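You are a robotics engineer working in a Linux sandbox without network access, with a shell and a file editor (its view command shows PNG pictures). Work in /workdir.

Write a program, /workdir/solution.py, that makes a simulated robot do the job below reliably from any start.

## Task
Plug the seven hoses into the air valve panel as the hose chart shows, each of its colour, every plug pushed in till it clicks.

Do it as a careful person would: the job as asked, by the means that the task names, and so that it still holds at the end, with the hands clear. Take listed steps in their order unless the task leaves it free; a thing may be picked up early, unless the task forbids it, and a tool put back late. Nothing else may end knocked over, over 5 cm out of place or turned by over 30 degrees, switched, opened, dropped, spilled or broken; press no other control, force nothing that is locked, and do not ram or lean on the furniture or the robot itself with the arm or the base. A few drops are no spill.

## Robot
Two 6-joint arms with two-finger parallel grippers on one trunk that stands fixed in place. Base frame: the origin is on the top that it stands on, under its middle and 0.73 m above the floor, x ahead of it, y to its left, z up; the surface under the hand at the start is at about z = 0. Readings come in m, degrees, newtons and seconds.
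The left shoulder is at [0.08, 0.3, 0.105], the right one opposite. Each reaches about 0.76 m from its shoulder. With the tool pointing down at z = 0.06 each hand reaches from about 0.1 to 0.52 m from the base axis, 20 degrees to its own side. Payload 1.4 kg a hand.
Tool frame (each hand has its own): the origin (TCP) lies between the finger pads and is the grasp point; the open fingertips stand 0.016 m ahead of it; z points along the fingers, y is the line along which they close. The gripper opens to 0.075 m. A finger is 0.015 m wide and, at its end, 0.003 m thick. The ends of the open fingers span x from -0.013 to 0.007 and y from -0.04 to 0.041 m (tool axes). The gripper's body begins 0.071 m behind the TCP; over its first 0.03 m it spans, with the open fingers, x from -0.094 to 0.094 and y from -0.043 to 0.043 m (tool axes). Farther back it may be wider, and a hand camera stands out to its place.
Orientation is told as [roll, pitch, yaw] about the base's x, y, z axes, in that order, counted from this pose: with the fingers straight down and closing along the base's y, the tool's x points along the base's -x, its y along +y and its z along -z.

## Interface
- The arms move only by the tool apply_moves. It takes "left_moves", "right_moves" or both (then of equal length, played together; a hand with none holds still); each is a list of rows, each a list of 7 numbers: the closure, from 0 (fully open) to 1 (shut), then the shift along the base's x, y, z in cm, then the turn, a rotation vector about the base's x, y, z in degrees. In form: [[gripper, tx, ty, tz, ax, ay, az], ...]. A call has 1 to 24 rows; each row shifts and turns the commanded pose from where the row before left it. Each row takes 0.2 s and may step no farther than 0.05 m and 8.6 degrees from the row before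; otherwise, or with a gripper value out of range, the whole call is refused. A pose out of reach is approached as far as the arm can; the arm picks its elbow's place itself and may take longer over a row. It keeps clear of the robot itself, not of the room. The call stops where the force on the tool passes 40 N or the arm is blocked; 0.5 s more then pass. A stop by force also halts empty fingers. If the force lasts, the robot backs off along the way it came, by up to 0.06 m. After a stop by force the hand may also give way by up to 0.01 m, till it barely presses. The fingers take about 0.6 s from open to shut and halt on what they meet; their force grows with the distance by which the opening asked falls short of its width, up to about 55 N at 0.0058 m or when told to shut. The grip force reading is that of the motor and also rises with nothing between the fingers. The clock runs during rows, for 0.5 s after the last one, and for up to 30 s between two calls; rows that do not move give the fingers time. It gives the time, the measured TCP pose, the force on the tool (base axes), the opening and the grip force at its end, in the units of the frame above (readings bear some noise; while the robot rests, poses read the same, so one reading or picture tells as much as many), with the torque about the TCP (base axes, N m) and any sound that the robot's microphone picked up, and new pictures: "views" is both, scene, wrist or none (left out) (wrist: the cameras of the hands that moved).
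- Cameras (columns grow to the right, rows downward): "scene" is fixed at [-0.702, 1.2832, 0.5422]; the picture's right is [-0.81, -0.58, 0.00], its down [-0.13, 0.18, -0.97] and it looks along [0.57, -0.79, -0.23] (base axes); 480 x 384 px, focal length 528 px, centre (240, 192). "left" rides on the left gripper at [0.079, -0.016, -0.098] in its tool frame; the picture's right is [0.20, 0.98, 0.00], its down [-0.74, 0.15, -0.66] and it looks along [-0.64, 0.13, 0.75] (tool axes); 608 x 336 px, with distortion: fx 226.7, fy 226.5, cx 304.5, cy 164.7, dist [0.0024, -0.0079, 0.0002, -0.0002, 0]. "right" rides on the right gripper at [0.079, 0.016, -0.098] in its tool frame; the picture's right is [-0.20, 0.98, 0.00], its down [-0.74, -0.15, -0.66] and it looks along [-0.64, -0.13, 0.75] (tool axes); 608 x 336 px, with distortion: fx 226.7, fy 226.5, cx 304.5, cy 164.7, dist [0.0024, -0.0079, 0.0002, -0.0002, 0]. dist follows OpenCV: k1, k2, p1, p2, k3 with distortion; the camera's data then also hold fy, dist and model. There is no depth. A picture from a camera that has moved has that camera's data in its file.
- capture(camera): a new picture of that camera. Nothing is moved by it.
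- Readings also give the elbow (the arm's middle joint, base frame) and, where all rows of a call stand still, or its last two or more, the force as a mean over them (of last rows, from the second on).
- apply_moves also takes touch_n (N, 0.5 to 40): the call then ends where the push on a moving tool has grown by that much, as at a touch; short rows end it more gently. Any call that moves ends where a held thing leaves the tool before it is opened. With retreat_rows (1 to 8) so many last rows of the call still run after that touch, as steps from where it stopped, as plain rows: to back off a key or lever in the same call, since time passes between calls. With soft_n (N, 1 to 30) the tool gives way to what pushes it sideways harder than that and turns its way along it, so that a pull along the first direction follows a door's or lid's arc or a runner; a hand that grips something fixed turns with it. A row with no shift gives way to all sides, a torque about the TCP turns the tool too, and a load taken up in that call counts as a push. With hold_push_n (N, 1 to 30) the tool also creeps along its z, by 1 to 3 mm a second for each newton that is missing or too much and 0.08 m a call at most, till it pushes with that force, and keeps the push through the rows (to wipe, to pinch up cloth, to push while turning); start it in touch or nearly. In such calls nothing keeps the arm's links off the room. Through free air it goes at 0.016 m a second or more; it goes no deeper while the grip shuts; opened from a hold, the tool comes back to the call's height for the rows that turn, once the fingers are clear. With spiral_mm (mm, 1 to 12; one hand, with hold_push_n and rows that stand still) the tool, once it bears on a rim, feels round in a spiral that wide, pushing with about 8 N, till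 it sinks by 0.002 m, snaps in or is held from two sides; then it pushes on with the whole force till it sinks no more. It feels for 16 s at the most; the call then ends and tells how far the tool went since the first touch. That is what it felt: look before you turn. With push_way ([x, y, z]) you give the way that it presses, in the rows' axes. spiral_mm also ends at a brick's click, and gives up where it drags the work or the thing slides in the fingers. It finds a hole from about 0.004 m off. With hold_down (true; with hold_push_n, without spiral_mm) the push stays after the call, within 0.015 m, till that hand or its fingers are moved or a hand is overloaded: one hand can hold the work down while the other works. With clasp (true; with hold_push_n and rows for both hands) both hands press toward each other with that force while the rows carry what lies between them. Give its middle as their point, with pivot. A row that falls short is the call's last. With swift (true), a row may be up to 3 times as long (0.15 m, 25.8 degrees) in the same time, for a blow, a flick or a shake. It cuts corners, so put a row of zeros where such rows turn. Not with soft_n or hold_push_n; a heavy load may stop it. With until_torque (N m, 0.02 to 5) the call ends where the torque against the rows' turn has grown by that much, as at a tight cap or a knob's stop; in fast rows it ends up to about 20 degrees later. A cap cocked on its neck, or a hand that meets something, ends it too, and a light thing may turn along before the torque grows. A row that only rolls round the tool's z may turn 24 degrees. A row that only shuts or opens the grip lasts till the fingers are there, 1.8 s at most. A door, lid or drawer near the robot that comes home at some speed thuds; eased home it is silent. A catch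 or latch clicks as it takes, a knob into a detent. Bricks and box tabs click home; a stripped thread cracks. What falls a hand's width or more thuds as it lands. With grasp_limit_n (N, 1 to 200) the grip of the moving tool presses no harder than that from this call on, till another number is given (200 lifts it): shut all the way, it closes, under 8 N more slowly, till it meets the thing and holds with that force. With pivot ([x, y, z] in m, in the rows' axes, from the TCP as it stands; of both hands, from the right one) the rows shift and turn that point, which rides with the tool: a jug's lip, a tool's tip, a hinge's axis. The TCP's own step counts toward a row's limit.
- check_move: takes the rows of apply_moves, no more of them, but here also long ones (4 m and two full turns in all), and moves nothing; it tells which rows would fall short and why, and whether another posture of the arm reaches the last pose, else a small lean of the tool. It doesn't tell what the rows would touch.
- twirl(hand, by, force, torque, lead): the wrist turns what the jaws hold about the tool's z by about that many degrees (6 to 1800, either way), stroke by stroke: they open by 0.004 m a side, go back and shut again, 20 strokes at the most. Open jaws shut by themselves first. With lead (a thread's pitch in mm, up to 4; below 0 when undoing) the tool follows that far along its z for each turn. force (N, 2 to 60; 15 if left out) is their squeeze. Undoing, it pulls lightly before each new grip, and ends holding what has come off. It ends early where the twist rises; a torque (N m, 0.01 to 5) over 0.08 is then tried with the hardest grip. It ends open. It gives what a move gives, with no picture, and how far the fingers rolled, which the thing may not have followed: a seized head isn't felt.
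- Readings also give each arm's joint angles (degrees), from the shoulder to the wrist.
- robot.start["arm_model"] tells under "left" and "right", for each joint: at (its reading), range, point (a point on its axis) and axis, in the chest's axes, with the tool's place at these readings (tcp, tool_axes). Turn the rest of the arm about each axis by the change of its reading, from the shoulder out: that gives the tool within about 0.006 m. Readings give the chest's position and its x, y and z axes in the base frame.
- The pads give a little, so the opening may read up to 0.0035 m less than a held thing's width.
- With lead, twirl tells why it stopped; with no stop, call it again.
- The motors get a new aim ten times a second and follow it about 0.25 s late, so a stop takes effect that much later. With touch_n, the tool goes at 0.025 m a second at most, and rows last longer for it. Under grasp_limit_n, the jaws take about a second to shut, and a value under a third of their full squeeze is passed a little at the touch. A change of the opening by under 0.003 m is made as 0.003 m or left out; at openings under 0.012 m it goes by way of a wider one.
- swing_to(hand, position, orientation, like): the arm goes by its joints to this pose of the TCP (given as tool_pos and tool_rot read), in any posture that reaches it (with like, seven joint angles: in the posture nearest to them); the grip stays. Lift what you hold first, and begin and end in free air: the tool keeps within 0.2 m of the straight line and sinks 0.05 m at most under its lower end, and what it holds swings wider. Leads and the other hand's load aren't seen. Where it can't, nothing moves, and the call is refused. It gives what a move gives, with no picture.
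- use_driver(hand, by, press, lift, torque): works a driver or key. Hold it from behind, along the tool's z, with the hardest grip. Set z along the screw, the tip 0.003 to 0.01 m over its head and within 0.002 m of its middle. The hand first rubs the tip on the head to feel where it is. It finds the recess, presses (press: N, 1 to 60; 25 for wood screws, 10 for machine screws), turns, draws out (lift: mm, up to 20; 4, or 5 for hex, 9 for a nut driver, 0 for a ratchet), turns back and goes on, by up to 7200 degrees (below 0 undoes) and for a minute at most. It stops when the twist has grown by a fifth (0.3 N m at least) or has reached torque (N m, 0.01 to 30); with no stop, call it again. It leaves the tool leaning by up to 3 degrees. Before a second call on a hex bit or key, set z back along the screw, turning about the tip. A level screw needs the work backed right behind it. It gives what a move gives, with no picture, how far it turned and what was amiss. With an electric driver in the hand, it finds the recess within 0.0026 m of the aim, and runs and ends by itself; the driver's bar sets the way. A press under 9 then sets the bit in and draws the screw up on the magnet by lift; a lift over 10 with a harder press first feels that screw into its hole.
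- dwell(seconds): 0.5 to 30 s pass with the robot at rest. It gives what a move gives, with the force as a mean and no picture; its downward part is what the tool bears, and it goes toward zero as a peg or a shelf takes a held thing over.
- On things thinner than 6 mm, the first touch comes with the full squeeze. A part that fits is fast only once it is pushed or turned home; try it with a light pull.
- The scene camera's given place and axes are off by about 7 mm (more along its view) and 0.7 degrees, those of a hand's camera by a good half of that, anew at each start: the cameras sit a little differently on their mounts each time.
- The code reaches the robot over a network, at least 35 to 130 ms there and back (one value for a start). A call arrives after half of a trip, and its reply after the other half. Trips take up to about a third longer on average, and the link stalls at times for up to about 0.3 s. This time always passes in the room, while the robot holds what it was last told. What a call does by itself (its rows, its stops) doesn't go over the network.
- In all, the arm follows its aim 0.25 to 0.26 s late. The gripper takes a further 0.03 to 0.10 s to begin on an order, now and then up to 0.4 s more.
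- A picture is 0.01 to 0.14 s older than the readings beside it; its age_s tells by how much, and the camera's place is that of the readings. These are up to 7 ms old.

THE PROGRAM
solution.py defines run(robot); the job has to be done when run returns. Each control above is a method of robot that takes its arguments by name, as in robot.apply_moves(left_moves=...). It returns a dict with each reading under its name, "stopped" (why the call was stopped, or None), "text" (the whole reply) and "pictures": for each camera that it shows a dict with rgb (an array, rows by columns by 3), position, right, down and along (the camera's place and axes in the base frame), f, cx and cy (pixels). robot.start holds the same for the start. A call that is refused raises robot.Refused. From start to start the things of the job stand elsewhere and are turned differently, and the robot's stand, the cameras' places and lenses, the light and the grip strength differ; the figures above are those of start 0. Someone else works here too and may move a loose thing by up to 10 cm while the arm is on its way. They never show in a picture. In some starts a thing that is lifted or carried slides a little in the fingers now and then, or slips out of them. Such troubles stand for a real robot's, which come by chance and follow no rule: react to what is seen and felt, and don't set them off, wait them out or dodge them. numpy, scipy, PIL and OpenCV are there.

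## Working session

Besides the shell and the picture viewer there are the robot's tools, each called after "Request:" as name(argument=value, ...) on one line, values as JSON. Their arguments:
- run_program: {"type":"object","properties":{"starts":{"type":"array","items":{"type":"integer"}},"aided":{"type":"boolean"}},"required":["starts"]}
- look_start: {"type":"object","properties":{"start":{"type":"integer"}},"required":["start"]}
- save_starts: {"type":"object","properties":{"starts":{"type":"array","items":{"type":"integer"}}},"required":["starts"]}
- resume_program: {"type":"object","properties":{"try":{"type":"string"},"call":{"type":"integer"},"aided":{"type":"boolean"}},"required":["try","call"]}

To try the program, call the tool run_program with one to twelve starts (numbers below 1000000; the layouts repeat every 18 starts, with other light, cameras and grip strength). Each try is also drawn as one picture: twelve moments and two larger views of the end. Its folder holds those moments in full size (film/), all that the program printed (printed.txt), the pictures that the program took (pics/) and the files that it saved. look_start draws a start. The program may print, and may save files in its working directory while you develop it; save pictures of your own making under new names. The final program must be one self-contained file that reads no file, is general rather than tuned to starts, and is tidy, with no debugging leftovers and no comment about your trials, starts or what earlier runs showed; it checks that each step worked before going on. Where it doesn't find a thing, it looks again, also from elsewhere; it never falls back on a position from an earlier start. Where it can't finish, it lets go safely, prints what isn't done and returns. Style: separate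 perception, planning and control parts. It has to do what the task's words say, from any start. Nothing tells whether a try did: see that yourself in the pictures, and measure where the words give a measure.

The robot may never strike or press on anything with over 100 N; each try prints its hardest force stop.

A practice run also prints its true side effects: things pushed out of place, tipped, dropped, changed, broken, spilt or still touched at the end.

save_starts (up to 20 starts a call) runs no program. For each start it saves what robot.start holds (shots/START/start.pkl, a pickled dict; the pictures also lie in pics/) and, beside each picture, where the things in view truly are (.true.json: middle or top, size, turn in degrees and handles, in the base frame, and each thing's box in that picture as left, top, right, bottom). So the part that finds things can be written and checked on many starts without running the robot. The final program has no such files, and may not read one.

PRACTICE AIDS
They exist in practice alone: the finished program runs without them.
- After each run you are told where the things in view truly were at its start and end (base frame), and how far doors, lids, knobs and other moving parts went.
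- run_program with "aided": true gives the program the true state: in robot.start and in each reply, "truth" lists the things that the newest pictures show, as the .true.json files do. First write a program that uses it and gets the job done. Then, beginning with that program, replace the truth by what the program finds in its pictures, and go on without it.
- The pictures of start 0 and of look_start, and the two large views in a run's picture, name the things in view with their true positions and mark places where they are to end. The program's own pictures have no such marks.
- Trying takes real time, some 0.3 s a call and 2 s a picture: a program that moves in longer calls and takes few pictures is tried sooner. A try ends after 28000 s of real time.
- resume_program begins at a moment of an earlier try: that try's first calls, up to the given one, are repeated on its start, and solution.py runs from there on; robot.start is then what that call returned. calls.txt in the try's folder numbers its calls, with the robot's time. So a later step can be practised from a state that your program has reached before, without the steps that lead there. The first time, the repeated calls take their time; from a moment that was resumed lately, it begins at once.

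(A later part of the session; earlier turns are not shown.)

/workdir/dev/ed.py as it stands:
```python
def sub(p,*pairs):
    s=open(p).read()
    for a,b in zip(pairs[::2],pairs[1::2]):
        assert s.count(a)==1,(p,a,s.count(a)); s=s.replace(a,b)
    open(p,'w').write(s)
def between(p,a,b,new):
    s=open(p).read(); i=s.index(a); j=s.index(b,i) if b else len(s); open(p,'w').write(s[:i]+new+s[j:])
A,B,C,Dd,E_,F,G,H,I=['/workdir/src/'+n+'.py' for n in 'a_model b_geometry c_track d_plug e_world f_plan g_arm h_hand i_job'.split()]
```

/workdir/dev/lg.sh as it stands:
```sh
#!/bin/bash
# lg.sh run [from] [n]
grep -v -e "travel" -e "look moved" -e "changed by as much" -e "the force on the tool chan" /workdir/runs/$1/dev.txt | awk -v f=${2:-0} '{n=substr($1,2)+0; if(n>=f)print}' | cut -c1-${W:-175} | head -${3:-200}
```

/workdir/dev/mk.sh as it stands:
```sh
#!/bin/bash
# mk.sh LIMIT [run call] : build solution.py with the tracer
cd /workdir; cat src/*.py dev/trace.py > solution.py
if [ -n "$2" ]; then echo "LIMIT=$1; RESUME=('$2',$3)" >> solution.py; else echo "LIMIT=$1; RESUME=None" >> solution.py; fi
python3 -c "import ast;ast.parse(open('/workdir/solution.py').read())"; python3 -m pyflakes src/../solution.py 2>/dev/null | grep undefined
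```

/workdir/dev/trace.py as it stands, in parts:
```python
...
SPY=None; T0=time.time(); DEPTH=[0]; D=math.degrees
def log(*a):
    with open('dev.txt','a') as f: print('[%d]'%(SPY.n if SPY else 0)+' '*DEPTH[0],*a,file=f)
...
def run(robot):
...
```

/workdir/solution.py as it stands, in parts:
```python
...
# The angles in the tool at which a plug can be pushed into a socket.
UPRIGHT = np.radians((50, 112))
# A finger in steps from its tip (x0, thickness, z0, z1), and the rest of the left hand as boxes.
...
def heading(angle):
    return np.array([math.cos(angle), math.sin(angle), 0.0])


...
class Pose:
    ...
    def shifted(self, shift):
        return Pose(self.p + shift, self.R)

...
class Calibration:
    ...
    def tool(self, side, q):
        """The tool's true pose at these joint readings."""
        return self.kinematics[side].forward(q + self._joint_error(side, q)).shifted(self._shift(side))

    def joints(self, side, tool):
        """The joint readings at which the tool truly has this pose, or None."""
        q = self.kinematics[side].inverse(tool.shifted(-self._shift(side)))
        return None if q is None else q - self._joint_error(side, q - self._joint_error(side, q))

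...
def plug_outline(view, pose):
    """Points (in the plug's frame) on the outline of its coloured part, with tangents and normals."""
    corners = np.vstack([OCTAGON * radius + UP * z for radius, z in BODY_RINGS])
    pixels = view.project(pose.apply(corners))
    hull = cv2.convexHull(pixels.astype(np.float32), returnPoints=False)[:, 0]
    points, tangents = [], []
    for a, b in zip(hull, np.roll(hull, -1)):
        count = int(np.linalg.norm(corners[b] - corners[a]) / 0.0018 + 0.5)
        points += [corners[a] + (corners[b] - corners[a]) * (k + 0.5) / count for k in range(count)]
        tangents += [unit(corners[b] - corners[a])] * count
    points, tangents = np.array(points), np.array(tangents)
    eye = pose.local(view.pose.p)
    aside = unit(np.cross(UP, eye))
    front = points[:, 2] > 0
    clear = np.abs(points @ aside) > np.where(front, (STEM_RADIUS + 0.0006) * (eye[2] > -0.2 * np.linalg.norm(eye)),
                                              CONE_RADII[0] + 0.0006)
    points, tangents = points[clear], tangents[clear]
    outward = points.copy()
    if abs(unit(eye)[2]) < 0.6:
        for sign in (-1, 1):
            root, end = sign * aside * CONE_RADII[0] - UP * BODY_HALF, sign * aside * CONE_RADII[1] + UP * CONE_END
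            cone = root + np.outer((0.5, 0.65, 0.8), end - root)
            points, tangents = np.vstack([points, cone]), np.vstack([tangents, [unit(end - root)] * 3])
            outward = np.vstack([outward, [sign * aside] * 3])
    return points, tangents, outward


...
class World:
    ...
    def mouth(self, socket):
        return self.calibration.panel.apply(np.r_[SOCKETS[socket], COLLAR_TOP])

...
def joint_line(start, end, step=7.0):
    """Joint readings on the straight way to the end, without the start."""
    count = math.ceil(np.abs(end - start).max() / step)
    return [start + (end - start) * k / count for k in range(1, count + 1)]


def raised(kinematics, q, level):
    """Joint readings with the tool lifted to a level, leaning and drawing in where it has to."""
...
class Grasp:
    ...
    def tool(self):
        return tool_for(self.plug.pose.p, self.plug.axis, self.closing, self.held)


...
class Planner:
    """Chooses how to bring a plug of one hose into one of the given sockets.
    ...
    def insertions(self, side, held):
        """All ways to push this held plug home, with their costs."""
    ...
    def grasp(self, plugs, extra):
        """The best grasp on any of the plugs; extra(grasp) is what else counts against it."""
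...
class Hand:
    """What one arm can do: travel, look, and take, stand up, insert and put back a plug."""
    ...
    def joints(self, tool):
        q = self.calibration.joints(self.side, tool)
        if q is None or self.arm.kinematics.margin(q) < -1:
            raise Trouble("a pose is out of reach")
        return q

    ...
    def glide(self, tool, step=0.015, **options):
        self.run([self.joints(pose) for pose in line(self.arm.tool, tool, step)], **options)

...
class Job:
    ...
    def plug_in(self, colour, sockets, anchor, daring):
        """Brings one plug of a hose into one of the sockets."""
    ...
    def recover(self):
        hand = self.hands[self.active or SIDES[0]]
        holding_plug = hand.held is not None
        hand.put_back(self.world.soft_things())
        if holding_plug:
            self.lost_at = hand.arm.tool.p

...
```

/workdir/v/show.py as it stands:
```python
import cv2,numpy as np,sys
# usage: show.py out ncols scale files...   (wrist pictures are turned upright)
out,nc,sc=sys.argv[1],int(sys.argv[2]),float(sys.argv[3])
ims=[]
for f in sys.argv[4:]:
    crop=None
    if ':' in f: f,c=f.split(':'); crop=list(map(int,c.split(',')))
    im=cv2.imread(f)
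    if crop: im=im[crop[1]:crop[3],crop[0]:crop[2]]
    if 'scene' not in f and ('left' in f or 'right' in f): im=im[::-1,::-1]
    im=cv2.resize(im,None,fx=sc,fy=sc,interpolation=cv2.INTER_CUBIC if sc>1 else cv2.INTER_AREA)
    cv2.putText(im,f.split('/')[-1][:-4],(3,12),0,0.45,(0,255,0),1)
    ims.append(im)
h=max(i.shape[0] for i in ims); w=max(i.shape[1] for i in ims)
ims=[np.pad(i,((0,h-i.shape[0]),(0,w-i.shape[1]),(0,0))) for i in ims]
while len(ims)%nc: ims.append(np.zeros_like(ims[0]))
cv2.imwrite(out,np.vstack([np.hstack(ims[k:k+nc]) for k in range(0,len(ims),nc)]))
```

View /workdir/runs/026_start2/film.png

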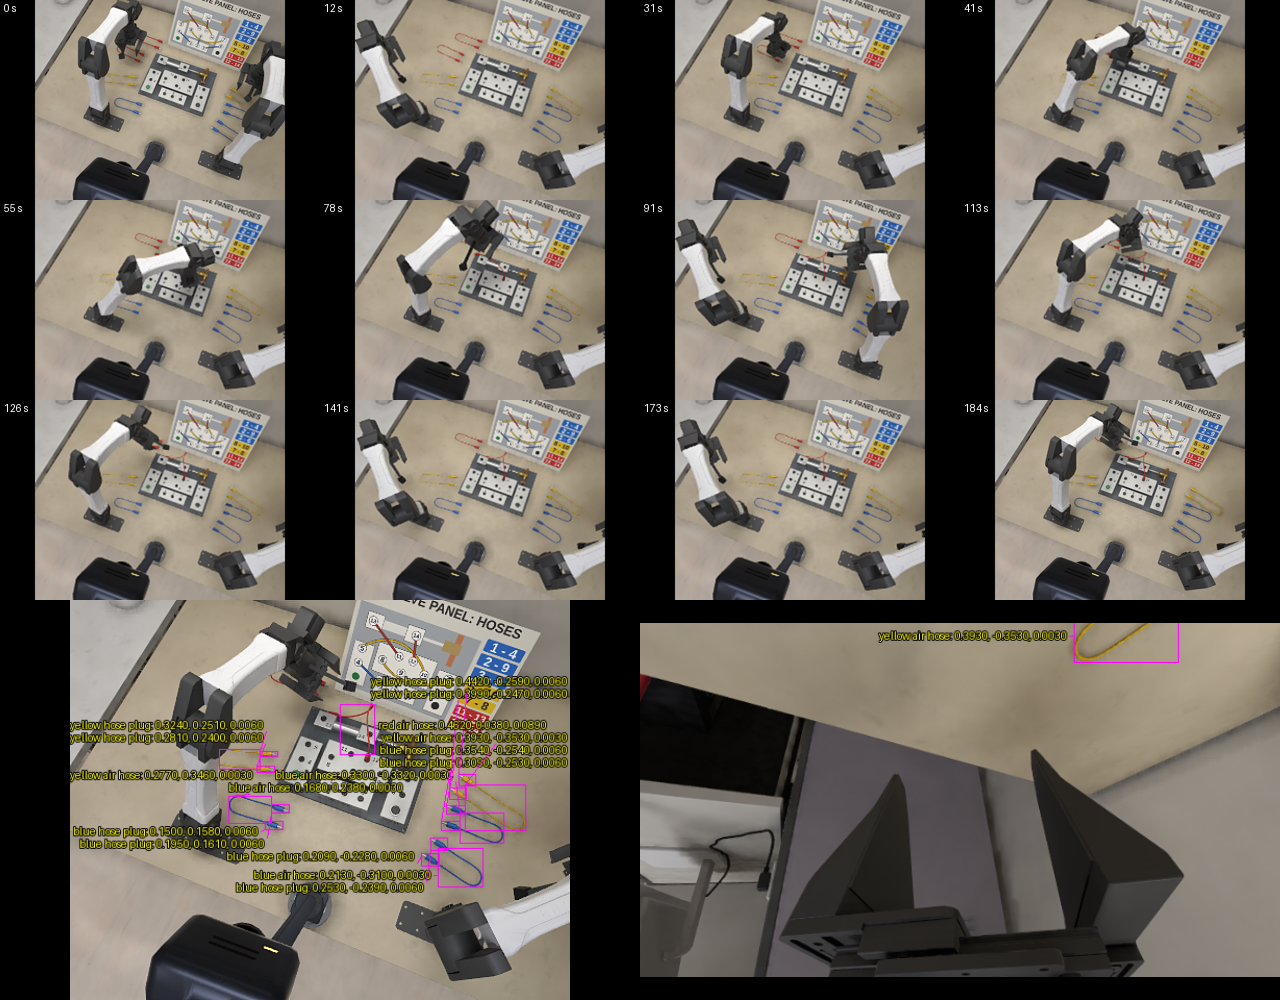

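```bash
cd /workdir; dev/lg.sh 026_start0 0 70; cat v/p.sh; ls runs/026_start0 | tr '\n' ' '; ls runs/026_start0/film
```

```text
[6] find_panel -> 2 views [360.7 -79.9 -18.2] (16.5s)
[8] survey -> [4, 5, 7] dot True (8.4s)
[8] plug_in ==== ('red', [12, 14], None, 0.0) sim 17 real 26 pics 3
[9]  take left red [448. 190.   6.] ax[ 2.4 -9.7 -0. ] sc 0.98 | p[-10.3   0.   12.4] phi 170 along -11.0 | tool [445. 202.  17.] h -76 lean 10
[11]   find_again -> True red [448. 190.   6.] ax[ 2.5 -9.7 -0. ] sc 0.98 drop 0.0 err [ -1.2   2.3 -42.3] | truth d[-57.   2.   2.] tilt 80 (est 90) (1.5s)
[14]   find_again -> True red [447. 190.   7.] ax[ 2.6 -9.7  0. ] sc 0.98 drop 0.1 err [-1.  -0.9 -0.4] | truth d[-56.   2.   1.] tilt 80 (est 90) 
[16]  take -> p[-13.4   0.   14.9] phi 171 along -14.5 w 12.0 (21.6s)
[16]  stand_up [ -3. 162.] sense 1 slope 25 end 60
[18]   measure_held -> p[-11.5   0.   14.6] phi 171 along -12.5 w 12.0 | truth d[ 16.  54. -32.] tilt 31 (est 66) 
[24]    UNCLEAR p[ 1.1 -1.9 14.1] phi 78 along -3.7
[24]   measure_held -> p[ 7.5 -0.1 22.6] phi 60 along -13.9 w 12.0 | truth d[ 52.  23. -62.] tilt 68 (est 3) 
[24]  insert 12 [390. -98.  75.] h -105 lean 30
[24]     TROUBLE joints a pose is out of reach
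[24] put_back 
[28] plug_in ==== ('red', [12, 14], None, 0.4) sim 57 real 115 pics 7
[30]  survey -> [4, 5, 7] dot True (4.2s)
[30]  take left red [417. 182.   6.] ax[  0.  -10.   -0.1] sc 0.97 | p[-9.8  0.  14.3] phi 160 along -11.0 | tool [417. 196.  17.] h -90 lean 19
[32]   find_again -> True red [418. 181.   6.] ax[ -0.3 -10.   -0.3] sc 0.97 drop 0.0 err [ -2.  -5. -44.] | truth d[-1.  5.  2.] tilt 80 (est 88) 
[35]   find_again -> True red [418. 179.   6.] ax[ -0.1 -10.   -0.4] sc 0.97 drop -0.1 err [ 1.4 -1.9 -1.3] | truth d[-1.  7.  2.] tilt 80 (est 87) 
[37]  take -> p[-11.6   0.   16.2] phi 159 along -13.4 w 12.0 (18.2s)
[37]  stand_up [-27. 162.] sense 1 slope 25 end 60
[39]   measure_held -> p[-8.8  0.  15.2] phi 159 along -10.4 w 12.0 | truth d[0. 2. 2.] tilt 59 (est 65) 
[45]   measure_held -> p[ 0.9  0.4 15.5] phi 85 along -5.1 w 11.8 | truth d[-0.  4.  2.] tilt 24 (est 24) 
[45]  stand_up [-105.  -12.] sense -1 slope 55 end 110
[47]    UNCLEAR p[ 1.   0.5 15.5] phi 85 along -5.1
[47]   measure_held -> p[ 0.9  0.4 15.5] phi 85 along -5.1 w 11.8 | truth d[1. 1. 0.] tilt 33 (est 33) 
[53]    UNCLEAR p[-0.1 -0.3 12.1] phi 110 along -1.7
[53]   measure_held -> p[-1.2  0.4 15.2] phi 110 along -5.0 w 12.0 | truth d[-2. -0.  1.] tilt 2 (est 2) 
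[53]  insert 12 [ 385. -103.   66.] h -165 lean 20
[55]    UNCLEAR p[ 0.   2.2 12.4] phi 109 along -2.0
[55]   measure_held -> p[-1.2  0.4 15.2] phi 110 along -5.0 w 12.0  
[57]   dip after 1 nudges from [ 2.2 -4.6  5.4] to [ 1.6 -5.3 -2.8] tilt [-1.7  2.1] F [-2.5  5.2  0.7]
[58]   see_pressed -> flex [-0.1  0.2  0.3] rot [ 0.  -0.1 -0. ] F [-2.5  5.2  0.7] 
[58]    UNCLEAR p[-0.8  2.  12.7] phi 112 along -2.6
[58]   measure_held -> p[-0.8  2.  12.7] phi 112 along -2.6 w 12.0  
[67]   dip after 6 nudges from [ 0.3 -0.4  5.6] to [-0.4  0.1 -0.8] tilt [-4.   0.1] F [-2.7  2.1  3.6]
[68]   see_pressed -> flex [ 0.2 -0.   0.7] rot [-0.  -0.1 -0. ] F [-2.7  2.1  3.6] (1.7s)
[68]   measure_held -> p[1.  1.9 8.1] phi 112 along 2.4 w 12.0  
[73]   dip after 2 nudges from [ 0.2 -0.2  4.3] to [ 0.1 -0.2  3.2] tilt [-4.1  0.3] F [-3.9  5.   3.8]
[74]   see_pressed -> flex [0.2 0.3 1.7] rot [-0.1 -0.1  0. ] F [-3.9  5.   3.8] 
[74]   measure_held -> p[-1.8  2.5 12.2] phi 112 along -2.5 w 12.0  
[82]   dip after 5 nudges from [-1.1 -0.5  2.5] to [-1.9 -0.8 -1.2] tilt [-4.3  0.7] F [-2.6  2.5  2. ]
[83]   see_pressed -> flex [0.3 0.3 1.2] rot [-0.1 -0.1 -0. ] F [-2.6  2.5  2. ] (2.2s)
[83]   measure_held -> p[-0.7  2.5  9.4] phi 112 along 0.5 w 12.0  
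[87]   > left hand out of reach, approached as far as the arm can: row 1 (row 1: joint 4 at its end (1 is at the shoulder); short by 0.009 m and 2.0 degrees)
[96]   dip after 10 nudges from [1.4 0.4 2.9] to [0.8 0.3 2.2] tilt [-4.1 -1.3] F [-1.  -0.8  7.5]
[97]   see_pressed -> flex [0.6 0.4 1. ] rot [-0.  -0.1  0. ] F [-1.  -0.8  7.5] 
[97]   measure_held -> p[0.4 2.4 6.7] phi 112 along 3.5 w 12.0  
[110]   dip after 10 nudges from [ 1.2 -0.9  5.2] to [ 0.9 -0.9  4.2] tilt [-5.5  1.7] F [-2.9  2.1 12.6]
[111]   see_pressed -> flex [1.  0.5 1.7] rot [ 0.  -0.4  0. ] F [-2.9  2.1 12.6] 
[111]   measure_held -> p[2.  2.3 3. ] phi 112 along 7.5 w 12.0  
[126]   dip after 12 nudges from [ 2.3 -1.1  2.7] to [ 1.8 -1.2  0.3] tilt [-2.4 -4.7] F [-5.3  2.5 23.2]
[127]   see_pressed -> flex [ 1.4 -0.3  3.1] rot [-0.2 -0.5 -0. ] F [-5.3  2.5 23.2] (1.8s)
[127]   measure_held -> p[2.  2.3 3. ] phi 112 along 7.5 w 12.0  
[142]   dip after 12 nudges from [ 2.1 -1.6  2.7] to [ 0.9 -0.7 -3.7] tilt [-3.8 -2.2] F [-3.9  1.4 24.9]
[143]    STOP stopped in row 7 (left hand): the arm was blocked; the commanded pose 
[143]    > left hand out of reach, approached as far as the arm can: row 7 (row 7: joint 4 at its end (1 is at the shoulder); short by 0.009 m and 2.0 degrees)
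[143]    > heard: snap
[143]   press -> (0.014, 20) tip [ 1.7 -4.2 -2.9] tilt [ 0.8 -0.4] F [-0.2 -0.6  4.7] w 12.0 (6.1s)
[144]   press -> (0.013, 0) tip [ 3.7 -3.3 -0.3] tilt [ 1.8 -1.2] F [-0.9 -2.6  5.8] w 12.0 (3.1s)
[146]  insert -> True (219.8s)
[146] plug_in ==== ('red', [14], 12, 0.4) sim 188 real 458 pics 29
[152]   find_plugs -> 2 views:  
[154]   find_plugs -> 3 views:  
[157]   find_plugs -> 4 views: red [ 388. -101.   51.] ax[  0.6   0.4 -10. ] sc 0.59 
[157]  scan -> red [ 388. -101.   51.] ax[  0.6   0.4 -10. ] sc 0.59| truth d[ 1. -0.  2.] tilt 2 (est 4) (50.1s)
[157]  take right red [ 388. -101.   51.] ax[  0.6   0.4 -10. ] sc 0.59 | p[-0.4  0.  15.4] phi 100 along -5.0 | tool [386. -99.  66.] h 124 lean 11
[160]   find_again -> True red [ 389. -102.   51.] ax[ 0.2 -1.4 -9.9] sc 0.59 drop 0.0 err [  7.   -4.9 -44.8] | truth d[-0.  0.  1.] tilt 1 (est 8) (1.8s)
[163]   find_again -> True red [ 389. -102.   50.] ax[ 0.7 -1.5 -9.9] sc 0.59 drop 1.3 err [-0.5  2.  12.7] | truth d[-0.  0.  2.] tilt 1 (est 9) (1.9s)
[164]   TROUBLE take the fingers did not close on the plug's body
#!/bin/bash
# p.sh run ncols scale crop calls... 
r=$(ls -d /workdir/runs/$1* | head -1); nc=$2; sc=$3; crop=$4; shift 4; f=""
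for n in "$@"; do p=$(ls $r/p$(printf %04d $n)_*.jpg); if [ "$crop" = "-" ]; then f="$f $p"; else f="$f $p:$crop"; fi; done
python3 /workdir/v/show.py /workdir/v/a.png $nc $sc $f
calls.txt ck_146.pkl ck_166.pkl ck_28.pkl ck_8.pkl dev.txt film film.png flex.pkl held.pkl lens.pkl p0002_left.jpg p0005_right.jpg p0008_right.jpg p0011_left.jpg p0014_left.jpg p0018_left.jpg p0024_left.jpg p0030_left.jpg p0032_left.jpg p0035_left.jpg p0039_left.jpg p0045_left.jpg p0047_left.jpg p0053_left.jpg p0055_left.jpg p0058_left.jpg p0066_left.jpg p0068_left.jpg p0070_left.jpg p0074_left.jpg p0079_left.jpg p0083_left.jpg p0089_left.jpg p0097_left.jpg p0103_left.jpg p0111_left.jpg p0119_left.jpg p0127_left.jpg p0135_left.jpg p0150_right.jpg p0152_right.jpg p0154_right.jpg p0157_right.jpg p0160_right.jpg p0163_right.jpg p0168_right.jpg p0170_right.jpg p0172_right.jpg p0174_right.jpg pics printed.txt solution.py 00_0s.png
01_17s.png
02_37s.png
03_51s.png
04_71s.png
05_96s.png
06_114s.png
07_134s.png
08_159s.png
09_177s.png
10_210s.png
11_249s.png
```

```bash
cd /workdir; dev/lg.sh 026_start16 0 70;  ls runs/026_start16 | tr '\n' ' '
```

```text
[6] find_panel -> 2 views [307.  267.6  35.9] (18.5s)
[13] survey -> [4, 4, 6] dot True (26.7s)
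[13] plug_in ==== ('red', [12, 14], None, 0.0) sim 29 real 46 pics 5
[13]  take left red [357. 551.   7.] ax[-1.6 -9.9 -0.1] sc 1.00 | p[11.5  0.  10.5] phi 0 along -11.0 | tool [359. 562.  17.] h 81 lean 3
[15]   find_again -> True red [358. 550.   7.] ax[-1.6 -9.9 -0.1] sc 1.00 drop 0.0 err [ -1.9  -4.3 -45.5]  
[18]   find_again -> True red [357. 548.   7.] ax[-1.6 -9.9 -0.2] sc 1.00 drop 2.5 err [-0.3 -1.4 -1.7]  
[20]  take -> p[12.9 -0.   9.7] phi 0 along -12.4 w 11.7 (19.2s)
[20]  stand_up [ 80. 144.] sense -1 slope 25 end 80
[22]   measure_held -> p[8.9 0.  9.7] phi 0 along -8.4 w 11.7  
[28]   measure_held -> p[ 3.1  0.6 19.6] phi 74 along -9.5 w 11.7  
[28]  insert 12 [338. 244.  71.] h 71 lean 16
[30]   measure_held -> p[ 3.2  0.6 19.6] phi 74 along -9.5 w 11.7  
[36]   dip after 5 nudges from [-3.1  0.3  6.7] to [-6.4  1.  -2.2] tilt [-1.9 -0. ] F [-2.3  0.8  7.9]
[37]   see_pressed -> flex [1.3 0.1 1.2] rot [-0.2 -0.1  0.1] F [-2.3  0.8  7.9] 
[37]   measure_held -> p[ 4.   0.2 18.3] phi 74 along -8.5 w 11.7  
[44]   dip after 4 nudges from [ 0.7 -0.2  3.2] to [-0.7 -0.9 -3.7] tilt [-1.2  0.7] F [-1.8  0.5  3.1]
[45]    > heard: snap
[45]   press -> (0.014, 20) tip [ -4.7   0.5 -17.1] tilt [-1.4  0.2] F [ 0.2 -0.4 24.2] w 11.7 (7.0s)
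[46]   press -> (0.013, 0) tip [ -1.1   0.3 -12.9] tilt [-0.6  0.1] F [-1.  -0.6  0.3] w 11.7 (4.6s)
[48]  insert -> True (77.8s)
[48] plug_in ==== ('red', [14], 12, 0.0) sim 79 real 184 pics 12
[53]   find_plugs -> 2 views:  
[55]   find_plugs -> 3 views:  
[57]   find_plugs -> 4 views: red [374. 326.  21.] ax[-4.1  8.  -4.4] sc 0.85; red [368. 319.  29.] ax[-6.9  6.5 -3.1] sc 0.57 
[59]   find_plugs -> 5 views: red [367. 333.  21.] ax[-2.1  8.5 -4.8] sc 0.73; red [368. 333.  22.] ax[-2.5  7.5 -6.2] sc 0.60 
[62]   find_plugs -> 6 views: red [372. 329.  20.] ax[-3.7  7.7 -5.2] sc 0.57 (1.7s)
[65]   find_plugs -> 7 views:  (2.1s)
[67]   find_plugs -> 8 views:  (2.6s)
[69]   find_plugs -> 9 views: red [373. 326.  22.] ax[-4.1  8.  -4.4] sc 0.65 (2.5s)
[69]  scan -> red [373. 326.  22.] ax[-4.1  8.  -4.4] sc 0.65 (107.9s)
[69]  take left red [373. 326.  22.] ax[-4.1  8.  -4.4] sc 0.65 | p[11.3  0.  12.4] phi 10 along -11.0 | tool [377. 320.  38.] h -63 lean 16
[72]   find_again -> True red [372. 327.  23.] ax[-3.9  7.6 -5.3] sc 0.65 drop 0.0 err [  1.2  -3.5 -44.1]  
[75]   find_again -> True red [372. 328.  22.] ax[-4.5  8.1 -3.7] sc 0.65 drop 1.2 err [  1.2  -2.9 -15.5]  
[79]   find_again -> True red [372. 333.  22.] ax[-3.2  8.5 -4.1] sc 0.65 drop -3.3 err [-4.4 -0.3 -7.1]  (1.9s)
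[80]   TROUBLE take the fingers did not close on the plug's body
[80] put_back 
[82] plug_in ==== ('red', [14], 12, 0.4) sim 159 real 338 pics 24
[86]   find_plugs -> 2 views: red [378. 339.  18.] ax[-3.   9.1 -2.9] sc 0.94; red [378. 339.  19.] ax[-3.  9. -3.] sc 0.86 
[86]  scan -> red [378. 339.  18.] ax[-3.   9.1 -2.9] sc 0.94 (12.1s)
[86]  TROUBLE plug_in no red plug can be reached
[86] put_back 
[88] plug_in ==== ('red', [14], 12, 0.8) sim 171 real 354 pics 26
[92]   find_plugs -> 2 views: red [378. 339.  18.] ax[-3.  9. -3.] sc 0.92; red [378. 339.  18.] ax[-3.   9.  -3.2] sc 0.78 
[92]  scan -> red [378. 339.  18.] ax[-3.  9. -3.] sc 0.92 (11.6s)
[92]  TROUBLE plug_in no red plug can be reached
[92] put_back 
[94] stopped by harness
[94] END sim 183 real 370 pics 28
calls.txt ck_13.pkl ck_48.pkl ck_82.pkl ck_88.pkl ck_94.pkl dev.txt film film.png flex.pkl held.pkl lens.pkl p0002_left.jpg p0005_right.jpg p0008_left.jpg p0010_left.jpg p0013_left.jpg p0015_left.jpg p0018_left.jpg p0022_left.jpg p0028_left.jpg p0030_left.jpg p0037_left.jpg p0041_left.jpg p0050_left.jpg p0053_left.jpg p0055_left.jpg p0057_left.jpg p0059_left.jpg p0062_left.jpg p0065_left.jpg p0067_left.jpg p0069_left.jpg p0072_left.jpg p0075_left.jpg p0079_left.jpg p0084_left.jpg p0086_left.jpg p0090_left.jpg p0092_left.jpg pics printed.txt solution.py 
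```

```bash
cd /workdir; v/p.sh 026_start16 3 1 - 28 30 50 53 55 57 59 72 75 79 84 86
```

```text
(no output)
```

View /workdir/v/a.png

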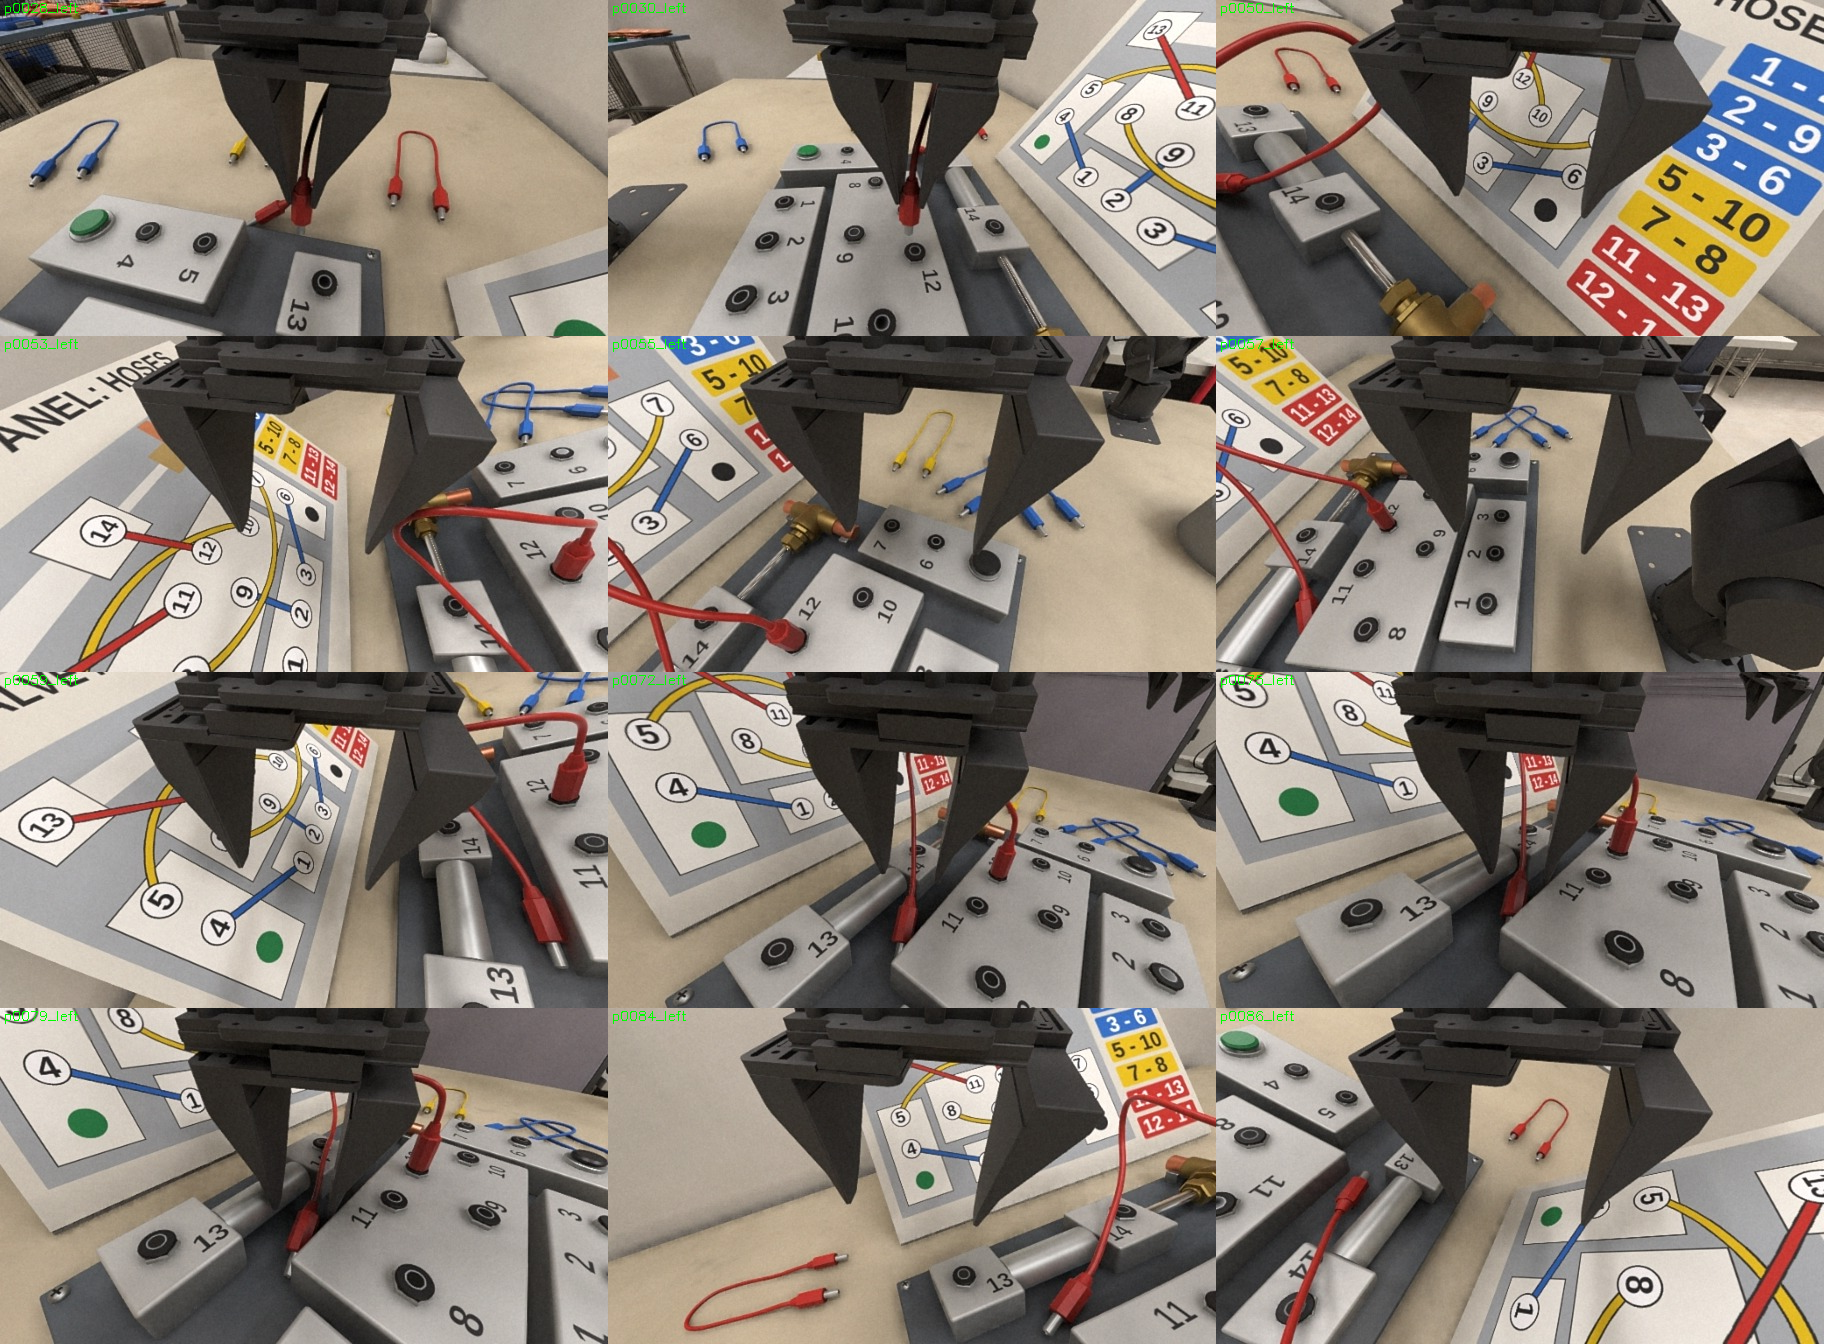

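```bash
cd /workdir; cat > /tmp/e.py <<'EOF'
exec(open('/workdir/dev/ed.py').read())
sub(Dd,"    points, tangents = np.array(points), np.array(tangents)\n","    points, tangents = np.reshape(points, (-1, 3)), np.reshape(tangents, (-1, 3))\n")
sub(A,"np.radians((50, 112))","np.radians((50, 102))")
EOF
python3 /tmp/e.py; cat > dev/e_drag.py <<'EOF'
CHART=(("red",12,14),("yellow",5,10),("blue",2,9),("yellow",7,8),("blue",4,1))
DIRS={12:(math.pi,0.19),5:(math.pi/2,0.19),2:(math.pi,0.15),7:(-math.pi/2,0.14),4:(math.pi/2,0.10)}
ASIDE=[0]
def _insertion(self,side,held,q,aside):
    ASIDE[0]=aside
    return min(self.insertions(side,held),key=lambda o:o[0]-3*aside*o[1].closing@heading(DIRS[o[1].socket][0]),default=(np.inf,None))
Planner.insertion=_insertion
def tr(h,colour,ref,tag):
    for cam in ('scene',h.side):
        SPY.capture(camera=cam)
        P=[t for t in SPY.truth if t['name'].startswith(colour) and np.linalg.norm((np.array(t['centre'])-ref)[:2])<0.22]
        log(tag,cam,'; '.join('%s %s z%.0f t%s'%(t['name'].split()[-1],((np.array(t['centre'])-ref)*1000).round(),t['centre'][2]*1000,t.get('tilt')) for t in P))
_ins3=Hand.insert
def ins(h,i,things):
    a,d=DIRS[i.socket]; c=h.grasp.plug.colour; T=i.tool(h.world,h.held,0.02); W=T.shifted(d*heading(a)); K=h.arm.kinematics
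    log('aside dir',ASIDE[0]*i.closing*10,'dir',heading(a))
    tr(h,c,(h.arm.tool@h.held).p,'after swivel')
    for lv in (0.15,0.22):
        h.run(joint_line(h.arm.q,raised(K,h.arm.q,lv))); tr(h,c,(h.arm.tool@h.held).p,'lift %.2f'%h.arm.tool.p[2])
    h.run(joint_line(h.arm.q,raised(K,h.joints(W),0.22))); h.run(joint_line(h.arm.q,h.joints(W)))
    tr(h,c,(h.arm.tool@h.held).p,'at W')
    h.glide(T,0.02); tr(h,c,h.world.mouth(i.socket),'over socket')
    r=_ins3(h,i,things)
    h.run(joint_line(h.arm.q,raised(K,h.arm.q,0.2))); tr(h,c,h.world.mouth(i.socket),'released')
    return r
Hand.insert=ins
Job.connect=lambda j,c,s:(setattr(j,'lost_at',None),_one(j,c,s))
def _one(j,c,s):
    try: j.plug_in(c,list(s[:1]),None,0.0)
    except Trouble as e: j.recover()
EOF
sed -i 's/r\[.pictures.\]\[k\[.camera.\]\]/r["pictures"][k["camera"]]/' dev/trace.py; dev/mk.sh 5; cat dev/e_drag.py >> solution.py
```

```text
(no output)
```

Request:
run_program(starts=[2,1,4], aided=true)

```text
start 2: the program ran to its end; ended at 326 s after 256 calls; force stops 0; side effects: none; picture: runs/027_start2/film.png
truly, at the start (base frame, m): blue air hose middle [0.168, 0.238, 0.003]; blue hose plug middle [0.15, 0.158, 0.006], turned 160.0 degrees; blue hose plug middle [0.195, 0.161, 0.006], turned 164.0 degrees; blue air hose middle [0.213, -0.31, 0.003]; blue hose plug middle [0.209, -0.228, 0.006], turned 150.0 degrees; blue hose plug middle [0.253, -0.239, 0.006], turned 138.0 degrees; blue air hose middle [0.33, -0.332, 0.003]; blue hose plug middle [0.309, -0.253, 0.006], turned 162.0 degrees; blue hose plug middle [0.354, -0.254, 0.006], turned 150.0 degrees; yellow air hose middle [0.277, 0.346, 0.003]; yellow hose plug middle [0.281, 0.24, 0.006], turned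 162.0 degrees; yellow hose plug middle [0.324, 0.251, 0.006], turned 170.0 degrees; yellow air hose middle [0.393, -0.353, 0.003]; yellow hose plug middle [0.399, -0.247, 0.006], turned 136.0 degrees; yellow hose plug middle [0.442, -0.259, 0.006], turned 138.0 degrees; red air hose middle [0.456, 0.354, 0.003]
truly, at the end (base frame, m): blue air hose middle [0.246, 0.073, 0.069]; blue hose plug middle [0.164, 0.045, 0.009], turned 143.0 degrees; blue hose plug middle [0.283, 0.02, 0.049], turned -91.0 degrees; blue air hose middle [0.213, -0.31, 0.003]; blue hose plug middle [0.209, -0.228, 0.006], turned 150.0 degrees; blue hose plug middle [0.253, -0.239, 0.006], turned 138.0 degrees; blue air hose middle [0.36, -0.295, 0.008]; blue hose plug middle [0.3, -0.248, 0.009], turned -7.0 degrees; blue hose plug middle [0.39, -0.196, 0.007], turned -88.0 degrees; yellow air hose middle [0.252, 0.322, 0.014]; yellow hose plug middle [0.243, 0.221, 0.007], turned 176.0 degrees; yellow hose plug middle [0.306, 0.244, 0.007], turned -112.0 degrees; yellow air hose middle [0.321, -0.164, 0.037]; yellow hose plug middle [0.375, -0.115, 0.049], turned -174.0 degrees; yellow hose plug middle [0.425, -0.23, 0.006], turned 79.0 degrees; red air hose middle [0.319, 0.03, 0.075]

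start 1: the program ran to its end; ended at 428 s after 359 calls; force stops 0; side effects: none; picture: runs/027_start1/film.png
truly, at the start (base frame, m): blue air hose middle [0.2, 0.331, 0.003]; blue hose plug middle [0.194, 0.249, 0.006], turned 169.0 degrees; blue hose plug middle [0.238, 0.259, 0.006], turned 172.0 degrees; blue air hose middle [0.375, -0.291, 0.003]; blue hose plug middle [0.356, -0.21, 0.006], turned 147.0 degrees; yellow air hose middle [0.317, 0.383, 0.003]; yellow hose plug middle [0.322, 0.277, 0.006], turned 163.0 degrees; yellow hose plug middle [0.365, 0.288, 0.006], turned 171.0 degrees; yellow air hose middle [0.421, -0.355, 0.003]; yellow hose plug middle [0.44, -0.25, 0.006], turned 141.0 degrees; yellow hose plug middle [0.482, -0.268, 0.006], turned 116.0 degrees; red air hose middle [0.44, 0.347, 0.003]; red hose plug middle [0.413, 0.26, 0.006], turned 152.0 degrees; red hose plug middle [0.458, 0.258, 0.006], turned 156.0 degrees; red air hose middle [0.544, 0.353, 0.003]; red hose plug middle [0.547, 0.261, 0.006], turned 171.0 degrees
truly, at the end (base frame, m): blue air hose middle [0.23, 0.327, 0.011]; blue hose plug middle [0.205, 0.265, 0.007], turned -50.0 degrees; blue hose plug middle [0.268, 0.261, 0.007], turned 34.0 degrees; blue air hose middle [0.278, -0.266, 0.003]; blue hose plug middle [0.213, -0.216, 0.006], turned -161.0 degrees; blue hose plug middle [0.249, -0.189, 0.006], turned -173.0 degrees; blue air hose middle [0.377, -0.29, 0.003]; yellow air hose middle [0.309, 0.345, 0.005]; yellow hose plug middle [0.291, 0.23, 0.006], turned 32.0 degrees; yellow air hose middle [0.416, -0.332, 0.017]; yellow hose plug middle [0.464, -0.238, 0.007], turned 157.0 degrees; red air hose middle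 [0.335, 0.211, 0.038]; red hose plug middle [0.373, 0.209, 0.007], turned -60.0 degrees; red hose plug middle [0.266, 0.101, 0.027], turned 125.0 degrees; red air hose middle [0.544, 0.353, 0.003]; red hose plug middle [0.547, 0.261, 0.006], turned 171.0 degrees

start 4: the program ran to its end; ended at 317 s after 255 calls; force stops 0; side effects: none; picture: runs/027_start4/film.png
truly, at the start (base frame, m): blue air hose middle [0.165, 0.205, 0.003]; blue hose plug middle [0.155, 0.123, 0.006], turned 167.0 degrees; blue hose plug middle [0.2, 0.13, 0.006], turned 170.0 degrees; blue air hose middle [0.191, -0.3, 0.003]; blue hose plug middle [0.251, -0.244, 0.006], turned 120.0 degrees; blue air hose middle [0.346, -0.305, 0.003]; blue hose plug middle [0.309, -0.232, 0.006], turned 174.0 degrees; blue hose plug middle [0.353, -0.223, 0.006], turned 162.0 degrees; yellow air hose middle [0.301, 0.352, 0.003]; yellow hose plug middle [0.278, 0.248, 0.006], turned 148.0 degrees; yellow hose plug middle [0.323, 0.248, 0.006], turned 156.0 degrees; yellow air hose middle [0.497, -0.342, 0.003]; yellow hose plug middle [0.44, -0.252, 0.006], turned 172.0 degrees; yellow hose plug middle [0.482, -0.236, 0.006], turned 174.0 degrees; red air hose middle [0.383, 0.333, 0.003]; red hose plug middle [0.409, 0.245, 0.006], turned -174.0 degrees
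truly, at the end (base frame, m): blue air hose middle [0.257, 0.076, 0.072]; blue hose plug middle [0.179, 0.051, 0.011], turned 147.0 degrees; blue hose plug middle [0.283, 0.02, 0.049], turned -93.0 degrees; blue air hose middle [0.191, -0.3, 0.003]; blue hose plug middle [0.213, -0.221, 0.006], turned 133.0 degrees; blue hose plug middle [0.251, -0.244, 0.006], turned 120.0 degrees; blue air hose middle [0.358, -0.298, 0.004]; blue hose plug middle [0.318, -0.224, 0.006], turned 79.0 degrees; blue hose plug middle [0.355, -0.223, 0.008], turned -132.0 degrees; yellow air hose middle [0.444, 0.195, 0.042]; yellow hose plug middle [0.391, 0.315, 0.006], turned 33.0 degrees; yellow hose plug middle [0.375, 0.155, 0.049], turned -179.0 degrees; yellow air hose middle [0.325, -0.163, 0.032]; yellow hose plug middle [0.375, -0.115, 0.049], turned -171.0 degrees; yellow hose plug middle [0.427, -0.235, 0.006], turned 64.0 degrees; red air hose middle [0.315, 0.032, 0.072]
```

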